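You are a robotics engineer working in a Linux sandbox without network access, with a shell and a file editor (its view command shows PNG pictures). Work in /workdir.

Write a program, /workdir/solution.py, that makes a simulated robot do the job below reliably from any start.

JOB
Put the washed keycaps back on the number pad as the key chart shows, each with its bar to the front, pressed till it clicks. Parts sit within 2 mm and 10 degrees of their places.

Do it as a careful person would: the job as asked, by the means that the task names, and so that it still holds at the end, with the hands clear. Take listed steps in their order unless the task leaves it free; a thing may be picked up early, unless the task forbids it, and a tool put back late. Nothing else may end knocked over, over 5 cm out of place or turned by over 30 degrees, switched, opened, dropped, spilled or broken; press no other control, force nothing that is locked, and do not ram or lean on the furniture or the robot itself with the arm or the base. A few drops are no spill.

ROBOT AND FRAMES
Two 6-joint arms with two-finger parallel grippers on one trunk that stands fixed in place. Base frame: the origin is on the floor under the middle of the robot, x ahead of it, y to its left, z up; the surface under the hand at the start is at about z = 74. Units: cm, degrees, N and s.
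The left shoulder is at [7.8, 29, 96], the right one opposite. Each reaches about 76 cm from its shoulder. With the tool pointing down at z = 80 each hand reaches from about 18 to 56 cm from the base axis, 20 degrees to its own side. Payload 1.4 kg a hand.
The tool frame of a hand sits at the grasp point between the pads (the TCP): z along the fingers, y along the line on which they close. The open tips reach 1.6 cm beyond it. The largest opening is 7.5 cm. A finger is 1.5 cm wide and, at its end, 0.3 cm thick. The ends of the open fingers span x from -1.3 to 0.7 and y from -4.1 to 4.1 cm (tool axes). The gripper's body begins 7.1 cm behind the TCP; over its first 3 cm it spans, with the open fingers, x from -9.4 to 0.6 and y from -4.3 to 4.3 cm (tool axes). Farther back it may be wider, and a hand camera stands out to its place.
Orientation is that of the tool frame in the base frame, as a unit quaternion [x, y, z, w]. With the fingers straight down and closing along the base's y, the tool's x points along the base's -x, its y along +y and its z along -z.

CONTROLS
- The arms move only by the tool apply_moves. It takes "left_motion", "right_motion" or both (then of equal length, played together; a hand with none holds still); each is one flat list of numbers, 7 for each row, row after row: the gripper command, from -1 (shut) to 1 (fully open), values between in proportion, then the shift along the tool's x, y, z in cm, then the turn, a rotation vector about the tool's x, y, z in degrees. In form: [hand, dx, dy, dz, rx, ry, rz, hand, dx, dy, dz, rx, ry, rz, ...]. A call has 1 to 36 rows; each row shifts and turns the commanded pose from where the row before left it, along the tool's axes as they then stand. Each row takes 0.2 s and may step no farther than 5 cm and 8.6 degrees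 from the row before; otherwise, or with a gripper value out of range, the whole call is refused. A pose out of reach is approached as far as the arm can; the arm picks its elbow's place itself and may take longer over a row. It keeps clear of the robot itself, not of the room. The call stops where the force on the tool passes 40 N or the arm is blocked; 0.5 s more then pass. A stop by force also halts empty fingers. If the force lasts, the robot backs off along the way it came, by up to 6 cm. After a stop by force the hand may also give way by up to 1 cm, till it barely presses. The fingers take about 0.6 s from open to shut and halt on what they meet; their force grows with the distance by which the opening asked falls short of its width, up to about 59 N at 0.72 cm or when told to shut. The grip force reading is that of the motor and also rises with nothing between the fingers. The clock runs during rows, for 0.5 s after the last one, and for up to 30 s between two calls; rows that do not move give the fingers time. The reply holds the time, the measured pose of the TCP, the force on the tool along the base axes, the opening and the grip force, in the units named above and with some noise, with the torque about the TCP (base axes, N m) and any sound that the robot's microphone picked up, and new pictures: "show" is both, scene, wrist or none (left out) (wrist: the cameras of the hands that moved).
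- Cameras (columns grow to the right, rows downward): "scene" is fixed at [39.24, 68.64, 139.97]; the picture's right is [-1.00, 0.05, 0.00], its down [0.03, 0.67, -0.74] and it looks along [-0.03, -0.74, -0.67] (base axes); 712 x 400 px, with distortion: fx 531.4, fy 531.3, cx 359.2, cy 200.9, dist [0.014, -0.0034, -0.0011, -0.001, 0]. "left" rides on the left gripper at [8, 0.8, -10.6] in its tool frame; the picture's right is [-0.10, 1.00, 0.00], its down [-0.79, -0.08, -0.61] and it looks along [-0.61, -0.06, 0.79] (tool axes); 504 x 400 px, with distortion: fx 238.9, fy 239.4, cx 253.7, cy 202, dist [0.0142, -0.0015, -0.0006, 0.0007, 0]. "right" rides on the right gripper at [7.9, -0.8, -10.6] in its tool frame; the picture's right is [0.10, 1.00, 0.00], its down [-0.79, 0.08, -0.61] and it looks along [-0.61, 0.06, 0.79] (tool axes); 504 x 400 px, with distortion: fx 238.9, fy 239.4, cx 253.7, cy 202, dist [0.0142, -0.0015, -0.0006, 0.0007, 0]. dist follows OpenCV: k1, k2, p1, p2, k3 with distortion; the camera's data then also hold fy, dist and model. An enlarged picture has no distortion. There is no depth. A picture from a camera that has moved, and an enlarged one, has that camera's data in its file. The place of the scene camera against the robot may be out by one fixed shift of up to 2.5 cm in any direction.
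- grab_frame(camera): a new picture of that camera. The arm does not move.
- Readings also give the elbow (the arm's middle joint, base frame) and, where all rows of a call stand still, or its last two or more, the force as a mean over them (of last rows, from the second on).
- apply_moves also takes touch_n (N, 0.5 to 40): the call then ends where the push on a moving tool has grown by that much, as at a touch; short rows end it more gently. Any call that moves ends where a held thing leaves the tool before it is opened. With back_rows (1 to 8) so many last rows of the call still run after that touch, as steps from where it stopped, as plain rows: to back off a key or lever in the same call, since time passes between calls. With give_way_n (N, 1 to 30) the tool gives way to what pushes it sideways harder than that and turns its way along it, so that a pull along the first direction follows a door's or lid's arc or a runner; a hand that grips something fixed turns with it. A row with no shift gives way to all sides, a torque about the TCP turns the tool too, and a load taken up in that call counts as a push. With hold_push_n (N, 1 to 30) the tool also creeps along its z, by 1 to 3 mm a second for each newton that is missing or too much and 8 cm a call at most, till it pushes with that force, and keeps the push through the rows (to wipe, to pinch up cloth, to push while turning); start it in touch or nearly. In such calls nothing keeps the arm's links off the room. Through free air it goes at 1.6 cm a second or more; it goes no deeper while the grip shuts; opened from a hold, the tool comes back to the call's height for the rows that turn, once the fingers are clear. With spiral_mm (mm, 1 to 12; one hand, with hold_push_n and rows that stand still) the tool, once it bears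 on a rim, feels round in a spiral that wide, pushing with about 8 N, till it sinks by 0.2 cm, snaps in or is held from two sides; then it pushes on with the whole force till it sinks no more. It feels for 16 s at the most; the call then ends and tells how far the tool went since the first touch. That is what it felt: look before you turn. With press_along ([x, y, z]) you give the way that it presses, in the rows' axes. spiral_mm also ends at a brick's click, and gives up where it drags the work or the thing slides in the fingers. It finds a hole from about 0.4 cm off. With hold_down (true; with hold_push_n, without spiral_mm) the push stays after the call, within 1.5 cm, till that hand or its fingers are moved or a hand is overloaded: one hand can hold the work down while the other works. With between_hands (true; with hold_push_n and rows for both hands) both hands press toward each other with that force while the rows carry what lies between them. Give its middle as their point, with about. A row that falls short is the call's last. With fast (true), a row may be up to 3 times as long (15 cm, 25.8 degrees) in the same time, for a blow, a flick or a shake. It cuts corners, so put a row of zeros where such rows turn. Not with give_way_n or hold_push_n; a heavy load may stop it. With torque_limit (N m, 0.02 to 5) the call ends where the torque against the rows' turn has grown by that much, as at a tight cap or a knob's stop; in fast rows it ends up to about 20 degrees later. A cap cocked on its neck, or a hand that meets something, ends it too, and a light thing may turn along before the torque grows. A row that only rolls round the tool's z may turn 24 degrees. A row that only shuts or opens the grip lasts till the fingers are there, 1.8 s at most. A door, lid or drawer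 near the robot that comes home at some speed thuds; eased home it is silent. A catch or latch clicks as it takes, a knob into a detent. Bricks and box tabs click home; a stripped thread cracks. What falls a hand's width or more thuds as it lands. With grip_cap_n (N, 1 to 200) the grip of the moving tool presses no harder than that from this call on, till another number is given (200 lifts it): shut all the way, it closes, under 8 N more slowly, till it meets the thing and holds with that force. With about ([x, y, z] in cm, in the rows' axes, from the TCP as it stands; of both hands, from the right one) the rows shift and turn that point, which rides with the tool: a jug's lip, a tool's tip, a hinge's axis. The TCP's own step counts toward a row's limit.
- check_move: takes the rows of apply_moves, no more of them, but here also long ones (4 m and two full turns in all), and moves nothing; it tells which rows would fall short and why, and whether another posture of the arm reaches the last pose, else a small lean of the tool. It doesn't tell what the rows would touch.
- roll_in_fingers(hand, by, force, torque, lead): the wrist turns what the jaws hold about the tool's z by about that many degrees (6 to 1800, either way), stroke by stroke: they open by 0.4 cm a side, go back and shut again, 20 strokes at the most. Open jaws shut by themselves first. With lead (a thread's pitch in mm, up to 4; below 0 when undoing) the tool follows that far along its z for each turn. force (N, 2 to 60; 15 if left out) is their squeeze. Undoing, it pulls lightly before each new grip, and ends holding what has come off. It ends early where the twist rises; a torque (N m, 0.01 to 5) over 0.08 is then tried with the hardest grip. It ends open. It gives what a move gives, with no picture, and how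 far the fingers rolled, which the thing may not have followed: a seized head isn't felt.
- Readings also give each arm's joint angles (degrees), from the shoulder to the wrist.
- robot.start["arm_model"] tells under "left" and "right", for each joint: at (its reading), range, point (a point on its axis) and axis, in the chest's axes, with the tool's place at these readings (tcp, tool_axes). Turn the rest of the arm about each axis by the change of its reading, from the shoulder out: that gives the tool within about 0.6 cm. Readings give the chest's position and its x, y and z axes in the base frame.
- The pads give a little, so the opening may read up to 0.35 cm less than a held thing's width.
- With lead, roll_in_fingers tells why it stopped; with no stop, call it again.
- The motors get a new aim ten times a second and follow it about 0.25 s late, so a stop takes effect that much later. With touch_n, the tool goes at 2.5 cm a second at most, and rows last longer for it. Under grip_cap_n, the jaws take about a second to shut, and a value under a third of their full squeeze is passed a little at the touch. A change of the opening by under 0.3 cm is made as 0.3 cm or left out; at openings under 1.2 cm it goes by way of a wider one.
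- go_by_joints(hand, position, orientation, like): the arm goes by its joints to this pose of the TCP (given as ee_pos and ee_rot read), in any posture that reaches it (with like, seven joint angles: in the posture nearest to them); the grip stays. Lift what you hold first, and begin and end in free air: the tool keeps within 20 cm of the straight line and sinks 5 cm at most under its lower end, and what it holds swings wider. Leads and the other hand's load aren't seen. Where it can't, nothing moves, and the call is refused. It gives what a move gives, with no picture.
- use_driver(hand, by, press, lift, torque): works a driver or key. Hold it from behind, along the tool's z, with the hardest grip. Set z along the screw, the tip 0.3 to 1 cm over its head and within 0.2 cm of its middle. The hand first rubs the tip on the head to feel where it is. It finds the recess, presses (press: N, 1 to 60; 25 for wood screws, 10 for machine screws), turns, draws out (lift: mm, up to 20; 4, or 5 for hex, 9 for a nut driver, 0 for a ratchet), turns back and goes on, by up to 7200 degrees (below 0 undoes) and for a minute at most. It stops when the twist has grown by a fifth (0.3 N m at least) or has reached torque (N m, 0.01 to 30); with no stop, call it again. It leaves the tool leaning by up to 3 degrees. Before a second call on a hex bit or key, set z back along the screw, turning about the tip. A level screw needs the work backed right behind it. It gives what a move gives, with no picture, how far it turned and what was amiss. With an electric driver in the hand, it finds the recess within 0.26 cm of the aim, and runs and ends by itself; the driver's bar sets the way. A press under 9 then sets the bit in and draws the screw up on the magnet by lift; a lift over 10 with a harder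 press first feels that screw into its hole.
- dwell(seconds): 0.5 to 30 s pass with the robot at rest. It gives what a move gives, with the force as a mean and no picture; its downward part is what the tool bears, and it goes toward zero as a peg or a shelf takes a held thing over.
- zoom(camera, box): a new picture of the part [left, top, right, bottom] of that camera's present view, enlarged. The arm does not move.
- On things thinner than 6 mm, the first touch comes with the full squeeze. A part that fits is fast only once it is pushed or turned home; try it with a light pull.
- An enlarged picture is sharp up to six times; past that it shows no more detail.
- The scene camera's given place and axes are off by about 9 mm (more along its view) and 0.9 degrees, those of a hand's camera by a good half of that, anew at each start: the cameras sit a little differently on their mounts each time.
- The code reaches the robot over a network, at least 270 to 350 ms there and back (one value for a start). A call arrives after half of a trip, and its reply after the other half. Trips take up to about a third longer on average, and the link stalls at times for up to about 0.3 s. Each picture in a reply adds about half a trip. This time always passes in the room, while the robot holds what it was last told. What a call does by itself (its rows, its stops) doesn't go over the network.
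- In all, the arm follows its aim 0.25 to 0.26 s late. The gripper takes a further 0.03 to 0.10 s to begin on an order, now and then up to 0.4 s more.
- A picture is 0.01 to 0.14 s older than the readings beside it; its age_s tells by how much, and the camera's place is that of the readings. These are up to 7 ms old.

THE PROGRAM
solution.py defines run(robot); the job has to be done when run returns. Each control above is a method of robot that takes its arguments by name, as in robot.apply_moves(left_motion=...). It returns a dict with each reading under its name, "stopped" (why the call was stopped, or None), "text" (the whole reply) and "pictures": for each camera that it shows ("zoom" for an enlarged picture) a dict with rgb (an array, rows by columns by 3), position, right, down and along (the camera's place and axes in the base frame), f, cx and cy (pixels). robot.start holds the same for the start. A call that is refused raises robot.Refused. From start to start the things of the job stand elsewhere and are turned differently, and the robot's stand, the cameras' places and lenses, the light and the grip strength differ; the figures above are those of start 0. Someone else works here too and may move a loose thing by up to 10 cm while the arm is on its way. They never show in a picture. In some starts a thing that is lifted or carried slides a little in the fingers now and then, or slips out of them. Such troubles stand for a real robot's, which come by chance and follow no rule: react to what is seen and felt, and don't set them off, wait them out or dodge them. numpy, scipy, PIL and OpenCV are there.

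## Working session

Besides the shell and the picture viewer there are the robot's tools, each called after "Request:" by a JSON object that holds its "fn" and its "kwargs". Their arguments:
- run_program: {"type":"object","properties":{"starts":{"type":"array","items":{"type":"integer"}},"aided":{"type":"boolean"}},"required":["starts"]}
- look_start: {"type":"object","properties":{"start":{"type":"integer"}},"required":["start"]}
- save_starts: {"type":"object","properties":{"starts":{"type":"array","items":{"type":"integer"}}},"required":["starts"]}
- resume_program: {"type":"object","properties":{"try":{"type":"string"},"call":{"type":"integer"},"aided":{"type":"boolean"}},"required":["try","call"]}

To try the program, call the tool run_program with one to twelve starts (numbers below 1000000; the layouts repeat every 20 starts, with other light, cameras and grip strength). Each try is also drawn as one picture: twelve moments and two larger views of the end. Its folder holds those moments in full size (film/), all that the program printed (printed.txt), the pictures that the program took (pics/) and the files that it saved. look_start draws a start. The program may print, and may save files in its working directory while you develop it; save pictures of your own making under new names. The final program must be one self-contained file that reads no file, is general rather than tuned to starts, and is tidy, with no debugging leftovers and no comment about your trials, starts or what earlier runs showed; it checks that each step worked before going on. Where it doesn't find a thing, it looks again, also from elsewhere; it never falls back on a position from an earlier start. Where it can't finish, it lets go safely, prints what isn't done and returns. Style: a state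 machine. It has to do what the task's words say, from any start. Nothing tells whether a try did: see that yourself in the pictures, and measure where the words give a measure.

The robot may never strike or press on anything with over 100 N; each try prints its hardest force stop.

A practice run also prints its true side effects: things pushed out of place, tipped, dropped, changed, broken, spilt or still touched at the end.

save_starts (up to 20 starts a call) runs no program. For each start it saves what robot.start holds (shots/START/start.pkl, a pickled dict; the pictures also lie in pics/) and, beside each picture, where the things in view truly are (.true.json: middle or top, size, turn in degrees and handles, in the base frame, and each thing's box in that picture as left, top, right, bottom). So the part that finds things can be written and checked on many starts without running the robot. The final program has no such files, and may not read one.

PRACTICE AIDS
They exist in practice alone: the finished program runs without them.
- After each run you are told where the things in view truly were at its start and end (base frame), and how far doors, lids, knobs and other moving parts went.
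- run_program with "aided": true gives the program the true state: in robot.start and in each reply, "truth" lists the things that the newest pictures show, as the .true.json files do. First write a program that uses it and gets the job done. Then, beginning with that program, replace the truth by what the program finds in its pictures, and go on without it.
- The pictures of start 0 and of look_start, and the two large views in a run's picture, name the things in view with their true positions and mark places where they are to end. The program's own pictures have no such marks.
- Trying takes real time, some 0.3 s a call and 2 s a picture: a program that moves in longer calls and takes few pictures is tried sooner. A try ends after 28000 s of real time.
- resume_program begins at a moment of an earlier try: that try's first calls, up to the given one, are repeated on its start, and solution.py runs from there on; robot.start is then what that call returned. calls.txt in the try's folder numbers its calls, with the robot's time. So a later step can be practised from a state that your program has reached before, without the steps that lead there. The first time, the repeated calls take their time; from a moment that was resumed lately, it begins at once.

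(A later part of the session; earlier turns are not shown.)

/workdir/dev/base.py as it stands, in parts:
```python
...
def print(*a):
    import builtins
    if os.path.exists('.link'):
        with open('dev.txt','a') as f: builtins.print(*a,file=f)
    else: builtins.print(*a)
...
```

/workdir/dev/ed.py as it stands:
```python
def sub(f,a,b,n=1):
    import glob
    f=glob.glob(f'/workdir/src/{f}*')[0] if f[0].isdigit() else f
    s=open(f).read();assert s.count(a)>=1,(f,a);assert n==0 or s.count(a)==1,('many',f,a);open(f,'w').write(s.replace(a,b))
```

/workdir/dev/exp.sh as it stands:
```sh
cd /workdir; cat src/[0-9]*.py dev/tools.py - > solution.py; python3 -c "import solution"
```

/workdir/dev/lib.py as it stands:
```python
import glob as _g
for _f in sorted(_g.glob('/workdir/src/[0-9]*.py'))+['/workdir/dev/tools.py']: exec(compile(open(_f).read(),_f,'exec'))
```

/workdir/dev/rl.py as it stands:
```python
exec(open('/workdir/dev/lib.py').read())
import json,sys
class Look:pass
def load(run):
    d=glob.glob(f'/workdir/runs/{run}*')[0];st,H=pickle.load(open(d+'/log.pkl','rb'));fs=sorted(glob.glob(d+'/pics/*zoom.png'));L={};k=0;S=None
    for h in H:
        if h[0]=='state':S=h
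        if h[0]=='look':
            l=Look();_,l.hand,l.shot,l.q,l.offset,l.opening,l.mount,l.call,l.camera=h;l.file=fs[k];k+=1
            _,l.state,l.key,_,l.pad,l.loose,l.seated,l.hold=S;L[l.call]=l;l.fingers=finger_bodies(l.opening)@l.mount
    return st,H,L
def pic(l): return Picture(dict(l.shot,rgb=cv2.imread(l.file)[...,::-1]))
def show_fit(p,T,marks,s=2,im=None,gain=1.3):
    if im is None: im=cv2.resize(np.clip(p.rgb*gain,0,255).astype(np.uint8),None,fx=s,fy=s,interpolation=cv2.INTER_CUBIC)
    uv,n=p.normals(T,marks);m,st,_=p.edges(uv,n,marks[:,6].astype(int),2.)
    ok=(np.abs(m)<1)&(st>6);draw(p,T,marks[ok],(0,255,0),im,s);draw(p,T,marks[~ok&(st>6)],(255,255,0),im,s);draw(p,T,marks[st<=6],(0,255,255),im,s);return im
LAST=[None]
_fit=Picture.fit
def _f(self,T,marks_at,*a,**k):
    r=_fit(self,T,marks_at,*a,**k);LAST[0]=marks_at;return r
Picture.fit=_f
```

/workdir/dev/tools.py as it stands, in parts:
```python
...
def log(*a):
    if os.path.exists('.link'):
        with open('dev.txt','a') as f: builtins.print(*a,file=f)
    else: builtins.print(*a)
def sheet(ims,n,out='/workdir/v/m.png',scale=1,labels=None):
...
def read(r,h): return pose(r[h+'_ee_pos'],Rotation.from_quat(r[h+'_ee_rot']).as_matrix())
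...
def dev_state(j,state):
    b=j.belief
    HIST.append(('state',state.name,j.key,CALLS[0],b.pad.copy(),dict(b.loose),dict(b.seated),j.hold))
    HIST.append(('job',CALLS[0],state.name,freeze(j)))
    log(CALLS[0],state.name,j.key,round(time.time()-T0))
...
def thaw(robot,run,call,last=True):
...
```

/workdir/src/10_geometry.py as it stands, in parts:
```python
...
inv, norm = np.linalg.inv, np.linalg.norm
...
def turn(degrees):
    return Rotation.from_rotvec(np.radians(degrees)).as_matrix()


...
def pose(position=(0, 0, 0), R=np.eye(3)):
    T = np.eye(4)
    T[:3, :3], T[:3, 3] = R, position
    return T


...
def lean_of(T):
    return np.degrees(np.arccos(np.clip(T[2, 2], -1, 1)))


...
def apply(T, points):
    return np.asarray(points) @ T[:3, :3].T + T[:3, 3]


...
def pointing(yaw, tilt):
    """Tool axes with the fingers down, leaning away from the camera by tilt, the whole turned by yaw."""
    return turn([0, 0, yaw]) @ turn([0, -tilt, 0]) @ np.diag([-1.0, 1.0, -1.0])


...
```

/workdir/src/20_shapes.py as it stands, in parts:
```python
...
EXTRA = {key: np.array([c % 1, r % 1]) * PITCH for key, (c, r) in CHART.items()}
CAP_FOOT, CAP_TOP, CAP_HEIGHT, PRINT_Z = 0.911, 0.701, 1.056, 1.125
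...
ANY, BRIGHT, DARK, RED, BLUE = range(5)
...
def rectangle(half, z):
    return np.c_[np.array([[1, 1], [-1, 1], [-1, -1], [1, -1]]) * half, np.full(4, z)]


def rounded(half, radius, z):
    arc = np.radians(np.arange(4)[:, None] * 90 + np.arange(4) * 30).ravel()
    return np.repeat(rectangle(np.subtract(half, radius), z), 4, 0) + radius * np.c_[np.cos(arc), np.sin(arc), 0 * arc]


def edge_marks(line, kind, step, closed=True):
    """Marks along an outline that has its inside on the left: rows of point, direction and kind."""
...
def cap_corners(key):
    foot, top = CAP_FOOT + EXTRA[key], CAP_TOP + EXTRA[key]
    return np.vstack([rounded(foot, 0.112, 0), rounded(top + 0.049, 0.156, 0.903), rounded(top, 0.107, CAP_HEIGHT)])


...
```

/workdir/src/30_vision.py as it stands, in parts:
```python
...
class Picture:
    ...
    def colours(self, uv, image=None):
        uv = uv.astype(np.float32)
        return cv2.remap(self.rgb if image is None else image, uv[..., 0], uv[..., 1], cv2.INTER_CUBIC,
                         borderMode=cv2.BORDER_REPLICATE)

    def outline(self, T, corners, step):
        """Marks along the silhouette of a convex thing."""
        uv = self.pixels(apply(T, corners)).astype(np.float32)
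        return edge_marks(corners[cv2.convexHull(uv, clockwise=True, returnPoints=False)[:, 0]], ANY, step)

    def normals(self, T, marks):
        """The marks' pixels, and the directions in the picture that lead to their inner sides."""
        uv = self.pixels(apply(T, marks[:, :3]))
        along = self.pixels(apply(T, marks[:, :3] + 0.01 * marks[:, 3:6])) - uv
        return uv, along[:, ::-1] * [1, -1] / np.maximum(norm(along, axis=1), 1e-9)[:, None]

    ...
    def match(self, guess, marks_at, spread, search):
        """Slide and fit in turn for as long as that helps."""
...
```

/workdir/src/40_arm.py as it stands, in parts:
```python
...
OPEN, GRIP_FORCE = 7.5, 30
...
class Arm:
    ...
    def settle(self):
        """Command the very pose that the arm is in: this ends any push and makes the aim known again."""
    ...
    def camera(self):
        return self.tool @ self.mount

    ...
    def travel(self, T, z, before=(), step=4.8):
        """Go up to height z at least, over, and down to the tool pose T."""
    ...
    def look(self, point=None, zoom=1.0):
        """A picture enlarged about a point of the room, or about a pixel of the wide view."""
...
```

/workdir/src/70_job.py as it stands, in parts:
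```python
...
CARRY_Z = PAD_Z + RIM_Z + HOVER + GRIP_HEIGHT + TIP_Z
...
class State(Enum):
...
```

```bash
cd /workdir; grep -E "TRUTH|TEXT|Error" runs/028*/dev.txt | cut -c1-330; cat > /tmp/a.py <<'EOF'
exec(open('/workdir/dev/rl.py').read())
st,H,L=load('028');S=[l for l in L.values() if l.state=='SEARCH' and l.shot['f']>300]
sheet([pic(l).rgb*1.4 for l in S],4,labels=[f'{l.call} {l.key}' for l in S],scale=.8)
EOF
python3 /tmp/a.py
```

```text
  !TRUTH eight {'name': 'eight keycap', 'centre': [48.9, 15.1, 76.5], 'size': [1.8, 1.8, 1.1], 'yaw': -61.0, 'tilt': 138, 'foot_top_z': [75.3, 77.7]}
  !TRUTH star {'name': 'star keycap', 'centre': [51.0, 15.1, 77.4], 'size': [1.8, 1.8, 1.1], 'yaw': -87.0, 'tilt': 0, 'foot_top_z': [76.8, 77.9]}
  !TRUTH plus {'name': 'plus keycap', 'centre': [44.0, 19.2, 74.5], 'size': [1.8, 3.7, 1.1], 'yaw': 78.0, 'tilt': 180, 'foot_top_z': [74.0, 75.1]}
  !TRUTH nine {'name': 'nine keycap', 'centre': [41.5, 12.9, 74.5], 'size': [1.8, 1.8, 1.1], 'yaw': -68.0, 'tilt': 180, 'foot_top_z': [74.0, 75.1]}
  !TRUTH minus {'name': 'minus keycap', 'centre': [32.3, 33.0, 74.5], 'size': [1.8, 1.8, 1.1], 'yaw': -93.0, 'tilt': 180, 'foot_top_z': [74.0, 75.1]}
   TEXT 290 ["left hand out of reach, approached as far as the arm can: row 5 (row 5: the arm would meet the robot's body; short by 0.5 cm and 0.0 degrees)"]
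  !TRUTH six {'name': 'six keycap', 'centre': [38.5, 17.8, 74.8], 'size': [1.8, 1.8, 1.1], 'yaw': 153.0, 'tilt': 103, 'foot_top_z': [73.8, 75.8]}
```

View /workdir/v/m.png

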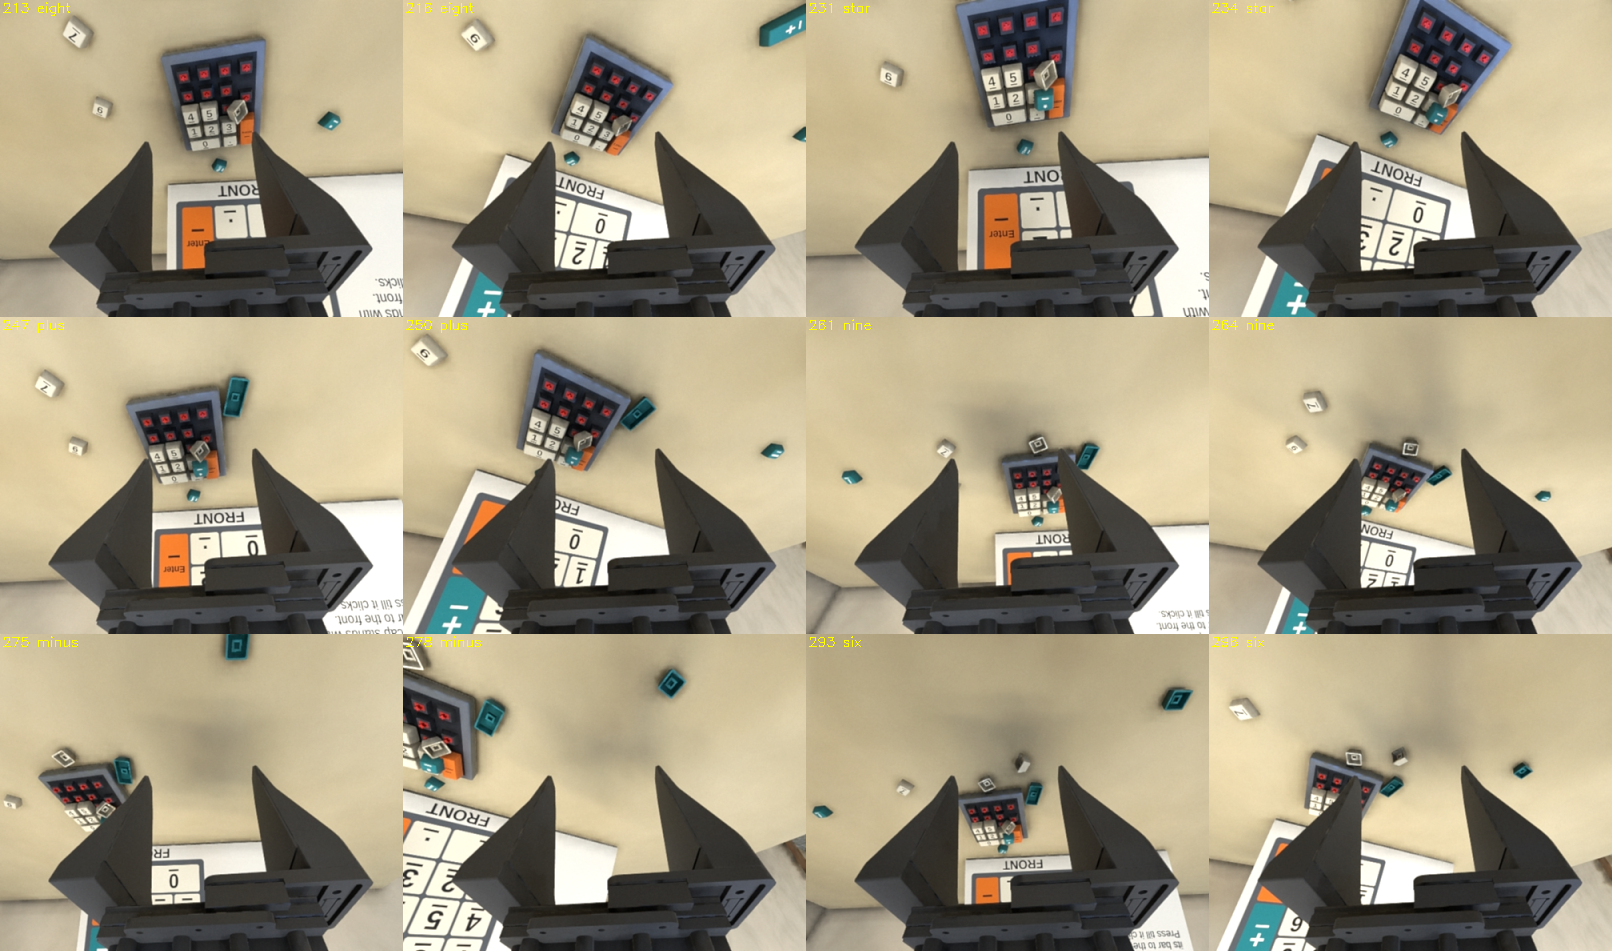

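```bash
cd /workdir; cat > /tmp/a.py <<'EOF'
exec(open('/workdir/dev/rl.py').read())
st,H,L=load('028');S=[l for l in L.values() if l.state=='SEARCH'];print([(l.call,round(l.shot['f'])) for l in S])
S=[l for l in S if l.call in (214,217,248,251,262,276,294,297)]
sheet([pic(l).rgb*1.2 for l in S],4,labels=[f'{l.call} {l.key}' for l in S],scale=.8)
EOF
python3 /tmp/a.py
```

```text
[(212, 239), (213, 620), (215, 239), (216, 619), (230, 239), (231, 622), (233, 239), (234, 624), (246, 239), (247, 622), (249, 239), (250, 620), (260, 239), (261, 1190), (263, 239), (264, 1190), (274, 239), (275, 1192), (277, 239), (278, 1192), (292, 239), (293, 1190), (295, 239), (296, 1193)]Traceback (most recent call last):
  File "/tmp/a.py", line 4, in <module>
    sheet([pic(l).rgb*1.2 for l in S],4,labels=[f'{l.call} {l.key}' for l in S],scale=.8)
    ~~~~~^^^^^^^^^^^^^^^^^^^^^^^^^^^^^^^^^^^^^^^^^^^^^^^^^^^^^^^^^^^^^^^^^^^^^^^^^^^^^^^^
  File "/workdir/dev/tools.py", line 10, in sheet
    H=max(i.shape[0] for i in ims);W=max(i.shape[1] for i in ims);T=[]
ValueError: max() iterable argument is empty
```

View /workdir/v/m.png

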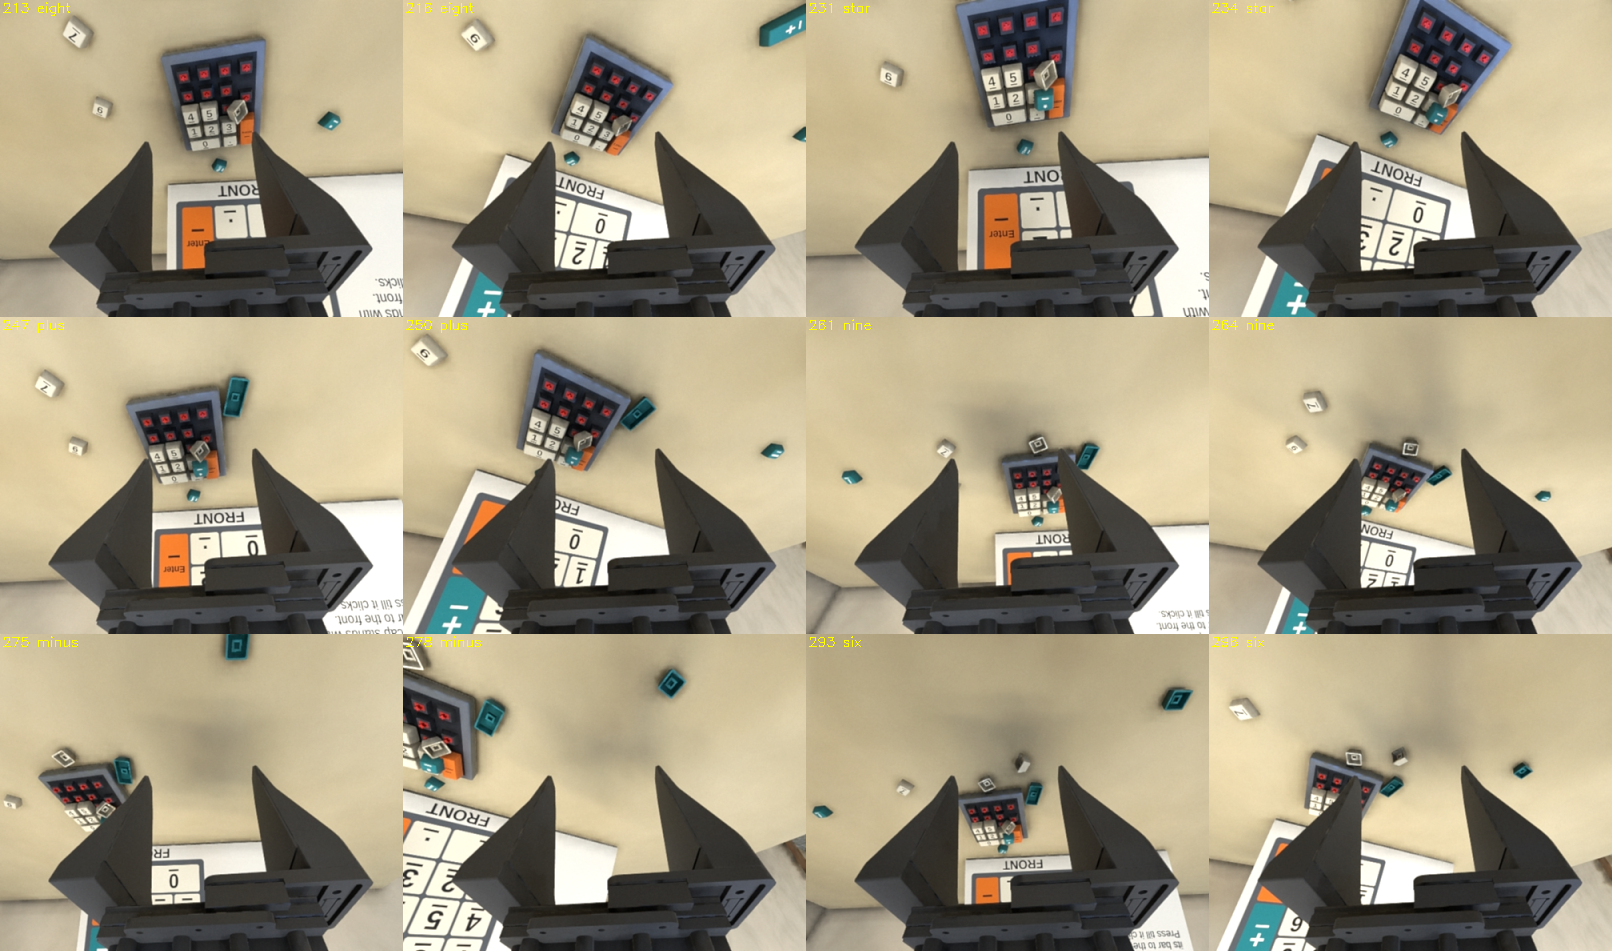

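```bash
cd /workdir; ls runs/028*/pics | grep png | head -8 | tr '\n' ' '; ls runs/028*/pics | grep zoom.png | wc -l; python3 - <<'EOF'
exec(open('dev/ed.py').read())
sub('dev/rl.py',"L={};k=0;S=None","L={};k=len(fs)-sum(h[0]=='look' for h in H);S=None")
EOF
cat > /tmp/a.py <<'EOF'
exec(open('/workdir/dev/rl.py').read())
st,H,L=load('028');S=[l for l in L.values() if l.state=='SEARCH'];print(len(L))
S=[l for l in S if l.call in (213,216,247,250,261,275,293,296)]
sheet([pic(l).rgb*1.1 for l in S],4,labels=[f'{l.call} {l.key}' for l in S],scale=.8)
EOF
python3 /tmp/a.py
```

```text
242_zoom.png 245_zoom.png 247_zoom.png 252_zoom.png 253_zoom.png 255_zoom.png 256_zoom.png 257_left.png 42
41
```

View /workdir/v/m.png

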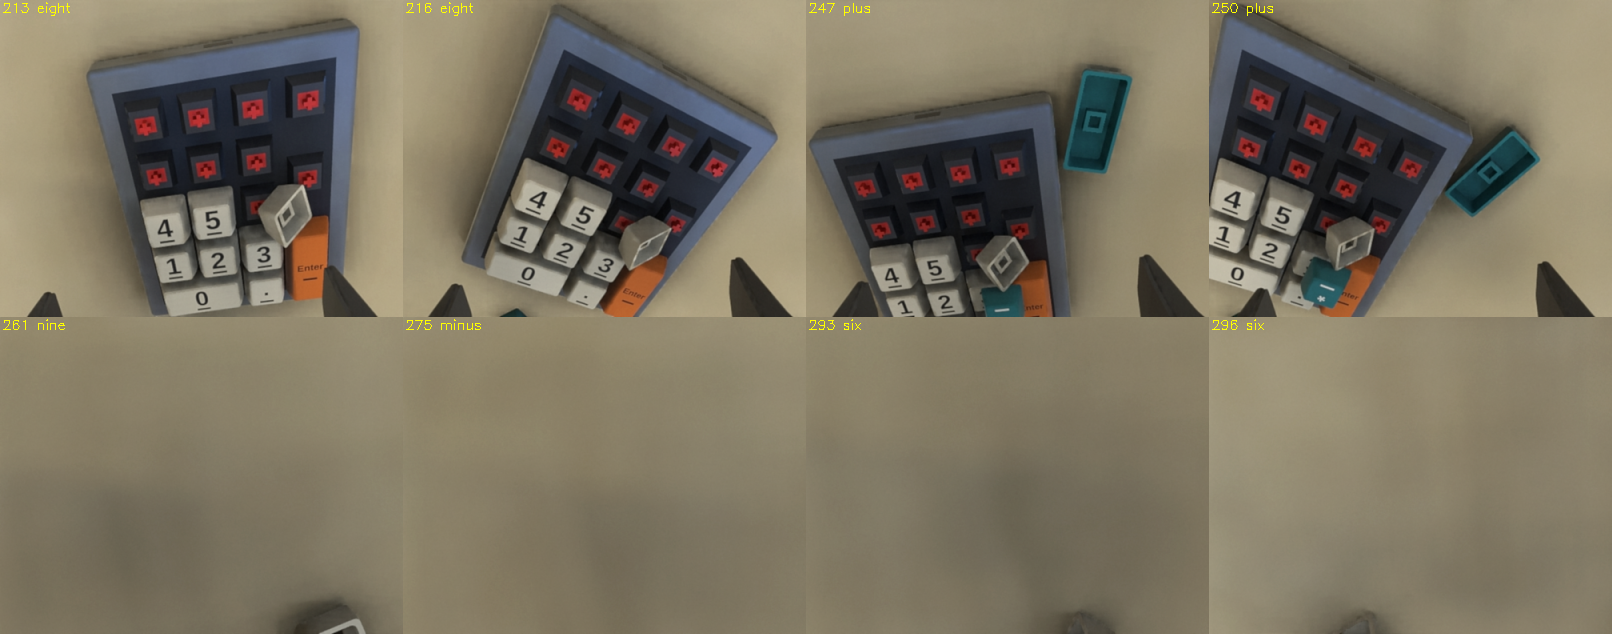

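```bash
cd /workdir; tail -2 runs/028*/calls.txt; bash dev/exp.sh <<'EOF'

def experiment(robot):
    j,s=thaw(robot,'028',295);b=j.belief;a=j.arms[0]
    P={'eight':[48.9,15.1,76.5],'star':[51,15.1,77.4],'plus':[44,19.2,74.5],'nine':[41.5,12.9,74.5],'minus':[32.3,33,74.5],'six':[38.5,17.8,74.8]}
    CALLS[0]=297;a.settle()
    for p,d,yaw,tilt in (((41,16),20,-40,0),((41,16),20,30,20),((43,16),20,80,0),((49,15),19,-30,10),((49,15),17,20,25),((34,31),18,0,0),((34,31),18,-70,0)):
        R=pointing(yaw,tilt);T=pose(np.r_[p[:2],75]-R@apply(a.mount,d*np.array([0,-.3,.95])),R)
        a.travel(T,CARRY_Z+1,[OPEN])
        for k,q in P.items():
            if norm(np.subtract(q[:2],p))<6:j.key=k;dev_state(j,State.SEARCH);a.look(np.array(q),4.5)
EOF
```

```text
296 556.3 s zoom
297 557.5 s apply_moves
```

Request:
{"fn": "resume_program", "kwargs": {"try": "runs/028_start25", "call": 297}}

```text
start 25: the program crashed; ended at 558 s after 0 calls; force stops 0; side effects: none; picture: runs/029_start25/film.png
truly, at the start (base frame, cm): number pad middle [48.8, 13.6, 74.7], turned 95.0 degrees; lock keycap middle [58.9, 13.4, 74.5], turned 153.0 degrees; slash keycap middle [45.3, -13.5, 74.5], turned -86.0 degrees; star keycap middle [52.4, 26.8, 74.5], turned -118.0 degrees; minus keycap middle [39.4, 38.2, 74.5], turned -71.0 degrees; seven keycap middle [41.5, 1.3, 74.5], turned -141.0 degrees; eight keycap middle [43.4, 38.8, 74.5], turned -55.0 degrees; nine keycap middle [38.0, -4.6, 74.5], turned -86.0 degrees; plus keycap middle [34.6, 22.6, 74.5], turned -120.0 degrees; four keycap middle [58.1, 22.2, 74.5], turned -108.0 degrees; five keycap middle [57.2, -1.8, 74.5], turned -68.0 degrees; six keycap middle [48.6, 0.4, 74.5], turned 57.0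 degrees; one keycap middle [56.5, 3.7, 74.5], turned -79.0 degrees; two keycap middle [42.2, -3.4, 74.5], turned -86.0 degrees; three keycap middle [50.0, 32.2, 74.5], turned -137.0 degrees; enter keycap middle [43.8, 25.9, 74.5], turned -70.0 degrees
truly, at the end (base frame, cm): number pad middle [48.9, 13.3, 74.7], turned 94.0 degrees; lock keycap middle [58.9, 13.4, 74.5], turned 153.0 degrees; slash keycap middle [45.3, -13.5, 74.5], turned -86.0 degrees; star keycap middle [51.0, 15.1, 77.4], turned -87.0 degrees; minus keycap middle [32.3, 33.0, 74.5], turned -93.0 degrees; seven keycap middle [41.5, 1.3, 74.5], turned -141.0 degrees; eight keycap middle [48.9, 15.1, 76.5], turned -61.0 degrees; nine keycap middle [41.5, 12.9, 74.5], turned -68.0 degrees; plus keycap middle [44.0, 19.2, 74.5], turned 78.0 degrees; four keycap middle [49.1, 10.5, 76.4], turned 94.0 degrees; five keycap middle [49.0, 12.4, 76.3], turned 94.0 degrees; six keycap middle [38.5, 17.8, 74.8], turned 153.0 degrees; one keycap middle [51.0, 10.6, 76.3], turned 94.0 degrees; two keycap middle [50.9, 12.5, 76.3], turned 94.0 degrees; three keycap middle [50.7, 14.4, 76.3], turned 95.0 degrees; enter keycap middle [51.5, 16.4, 76.3], turned 94.0 degrees
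Traceback (most recent call last):
  File "solution.py", line 1306, in run
    try:globals().get('experiment',_run)(robot)
        ~~~~~~~~~~~~~~~~~~~~~~~~~~~~~~~~^^^^^^^
  File "solution.py", line 1313, in experiment
    j,s=thaw(robot,'028',295);b=j.belief;a=j.arms[0]
        ~~~~^^^^^^^^^^^^^^^^^
  File "solution.py", line 1282, in thaw
    _,_,state,(dj,db,da)=[h for h in H if h[0]=='job' and h[1]==call][-1 if last else 0]
                         ~~~~~~~~~~~~~~~~~~~~~~~~~~~~~~~~~~~~~~~~~~~~^^^^^^^^^^^^^^^^^^^
IndexError: list index out of range
```

```bash
cd /workdir; cat > /tmp/a.py <<'EOF'
exec(open('/workdir/dev/rl.py').read())
st,H,L=load('029');S=list(L.values())
sheet([pic(l).rgb[60:340,100:400]*1.1 for l in S],6,labels=[f'{l.call} {l.key}' for l in S],scale=.85)
EOF
python3 /tmp/a.py
```

```text
Traceback (most recent call last):
  File "/tmp/a.py", line 3, in <module>
    sheet([pic(l).rgb[60:340,100:400]*1.1 for l in S],6,labels=[f'{l.call} {l.key}' for l in S],scale=.85)
    ~~~~~^^^^^^^^^^^^^^^^^^^^^^^^^^^^^^^^^^^^^^^^^^^^^^^^^^^^^^^^^^^^^^^^^^^^^^^^^^^^^^^^^^^^^^^^^^^^^^^^^
  File "/workdir/dev/tools.py", line 10, in sheet
    H=max(i.shape[0] for i in ims);W=max(i.shape[1] for i in ims);T=[]
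ValueError: max() iterable argument is empty
```

View /workdir/v/m.png

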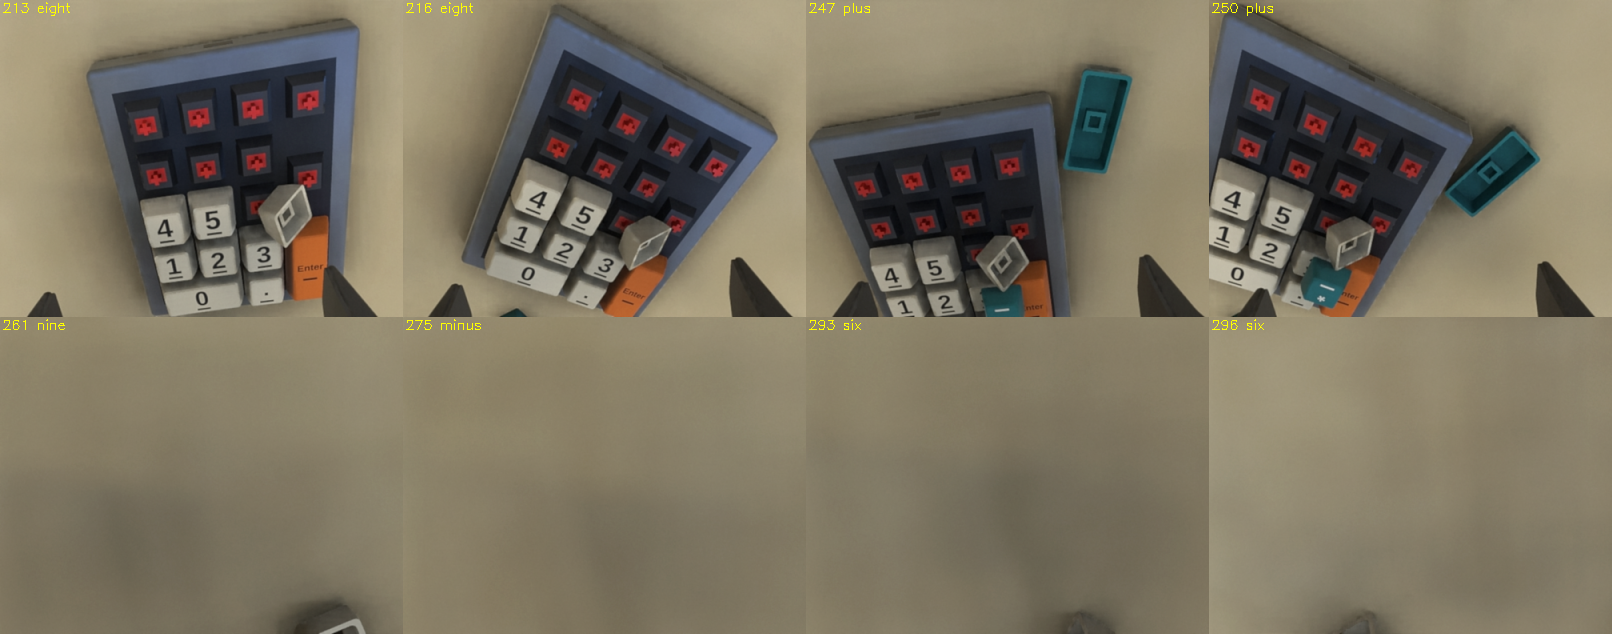

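```bash
cd /workdir; grep SEARCH runs/028*/dev.txt | tail -1; sed -i "s/thaw(robot,'028',295)/thaw(robot,'028',294)/" solution.py; grep -c "'028',294" solution.py
```

```text
294 SEARCH six 373
1
```

Request:
{"fn": "resume_program", "kwargs": {"try": "runs/028_start25", "call": 297}}

```text
start 25: the program ran to its end; ended at 589 s after 24 calls; force stops 0; side effects: none; picture: runs/030_start25/film.png
truly, at the start (base frame, cm): number pad middle [48.8, 13.6, 74.7], turned 95.0 degrees; lock keycap middle [58.9, 13.4, 74.5], turned 153.0 degrees; slash keycap middle [45.3, -13.5, 74.5], turned -86.0 degrees; star keycap middle [52.4, 26.8, 74.5], turned -118.0 degrees; minus keycap middle [39.4, 38.2, 74.5], turned -71.0 degrees; seven keycap middle [41.5, 1.3, 74.5], turned -141.0 degrees; eight keycap middle [43.4, 38.8, 74.5], turned -55.0 degrees; nine keycap middle [38.0, -4.6, 74.5], turned -86.0 degrees; plus keycap middle [34.6, 22.6, 74.5], turned -120.0 degrees; four keycap middle [58.1, 22.2, 74.5], turned -108.0 degrees; five keycap middle [57.2, -1.8, 74.5], turned -68.0 degrees; six keycap middle [48.6, 0.4, 74.5], turned 57.0 degrees; one keycap middle [56.5, 3.7, 74.5], turned -79.0 degrees; two keycap middle [42.2, -3.4, 74.5], turned -86.0 degrees; three keycap middle [50.0, 32.2, 74.5], turned -137.0 degrees; enter keycap middle [43.8, 25.9, 74.5], turned -70.0 degrees
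truly, at the end (base frame, cm): number pad middle [48.9, 13.3, 74.7], turned 94.0 degrees; lock keycap middle [58.9, 13.4, 74.5], turned 153.0 degrees; slash keycap middle [45.3, -13.5, 74.5], turned -86.0 degrees; star keycap middle [51.0, 15.1, 77.4], turned -87.0 degrees; minus keycap middle [32.3, 33.0, 74.5], turned -93.0 degrees; seven keycap middle [41.5, 1.3, 74.5], turned -141.0 degrees; eight keycap middle [48.9, 15.1, 76.5], turned -61.0 degrees; nine keycap middle [41.5, 12.9, 74.5], turned -68.0 degrees; plus keycap middle [44.0, 19.2, 74.5], turned 78.0 degrees; four keycap middle [49.1, 10.5, 76.4], turned 94.0 degrees; five keycap middle [49.0, 12.4, 76.3], turned 94.0 degrees; six keycap middle [38.5, 17.8, 74.8], turned 153.0 degrees; one keycap middle [51.0, 10.6, 76.3], turned 94.0 degrees; two keycap middle [50.9, 12.5, 76.3], turned 94.0 degrees; three keycap middle [50.7, 14.4, 76.3], turned 95.0 degrees; enter keycap middle [51.5, 16.4, 76.3], turned 94.0 degrees
```

```bash
cd /workdir; sed -i "s/'029'/'030'/" /tmp/a.py; python3 /tmp/a.py
```

```text
(no output)
```

View /workdir/v/m.png

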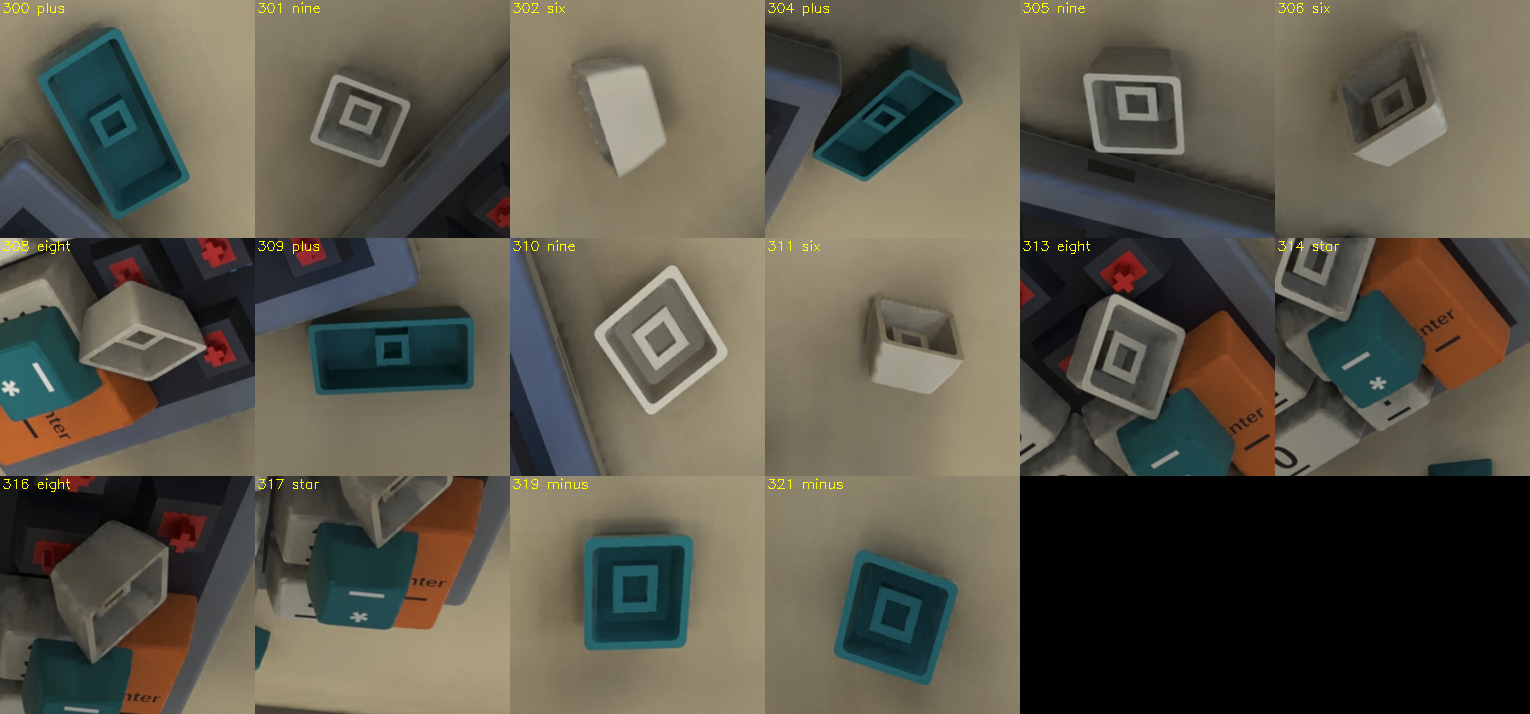

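```bash
cd /workdir; cat > /tmp/a.py <<'EOF'
exec(open('/workdir/dev/rl.py').read())
from scipy.optimize import minimize
st,H,L=load('030');G={'nine':([41.5,12.9],-68),'minus':([32.3,33],-93),'plus':([44,19.2],78)}
V=[]
for c in (301,305,310,319,321,300,309):
    l=L[c];p=pic(l);xy,yaw=G[l.key];best=None
    for y in (yaw,-yaw):
        T=inv(l.camera)@pose([*xy,74+CAP_HEIGHT],turn([0,0,y])@turn([180,0,0]))
        ma=lambda T:np.vstack([p.outline(T,cap_corners(l.key),.06),edge_marks(rounded(CAP_FOOT+EXTRA[l.key]-.125,.03,0)[::-1],DARK,.06)])
        r=p.match(T,ma,[1,1,1,4,4,10],1.2);best=r if best is None or r[1]>best[1] else best
    W=l.camera@best[0];print(c,l.key,W[:3,3],lean_of(W),best[1]);V.append((p,best[0],l.key))
def score(mk):
    s=0
    for p,T,k in V:
        m=mk(k);uv,n=p.normals(T,m);a,b=p.colours(uv[None]+1.2*n),p.colours(uv[None]-1.2*n);s+=(np.log(a.sum(2)/b.sum(2))).mean()
    return s
for h in np.arange(.74,.83,.01):print('rim',round(h,2),round(-score(lambda k:edge_marks(rectangle(h+EXTRA[k],0)[::-1],0,.05)),2),end='; ')
for nm,sg,hs in(('outer',1,np.arange(.34,.44,.01)),('inner',-1,np.arange(.18,.28,.01))):
    R=[(sg*score(lambda k:edge_marks(rectangle(h,z)[::-1]*1,0,.04)),h,z) for h in hs for z in np.arange(.2,.5,.02)];print(nm,max(R))
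EOF
sed -i 's/rectangle(h,z)/rectangle([h,h],z)/' /tmp/a.py; python3 /tmp/a.py
```

```text
301 nine [41.1  12.58 74.92] 178.44723470103338 0.9223300970873787
305 nine [41.38 12.62 74.86] 179.3460997528187 0.9223300970873787
310 nine [41.06 12.84 74.8 ] 179.2483374048126 0.9029126213592233
319 minus [32.28 32.95 74.85] 177.73383179939313 0.883495145631068
321 minus [32.33 32.68 74.89] 178.0937207630807 0.9029126213592233
300 plus [43.88 18.9  74.85] 179.52983326483297 0.9520958083832335
309 plus [43.81 19.11 74.91] 178.65949885305295 0.9461077844311377
rim 0.74 0.7; rim 0.75 1.93; rim 0.76 3.41; rim 0.77 4.43; rim 0.78 4.27; rim 0.79 2.93; rim 0.8 1.39; rim 0.81 0.39; rim 0.82 -0.0; outer (np.float32(5.139344), np.float64(0.39000000000000007), np.float64(0.3799999999999999))
inner (np.float32(5.4447823), np.float64(0.21000000000000002), np.float64(0.35999999999999993))
```

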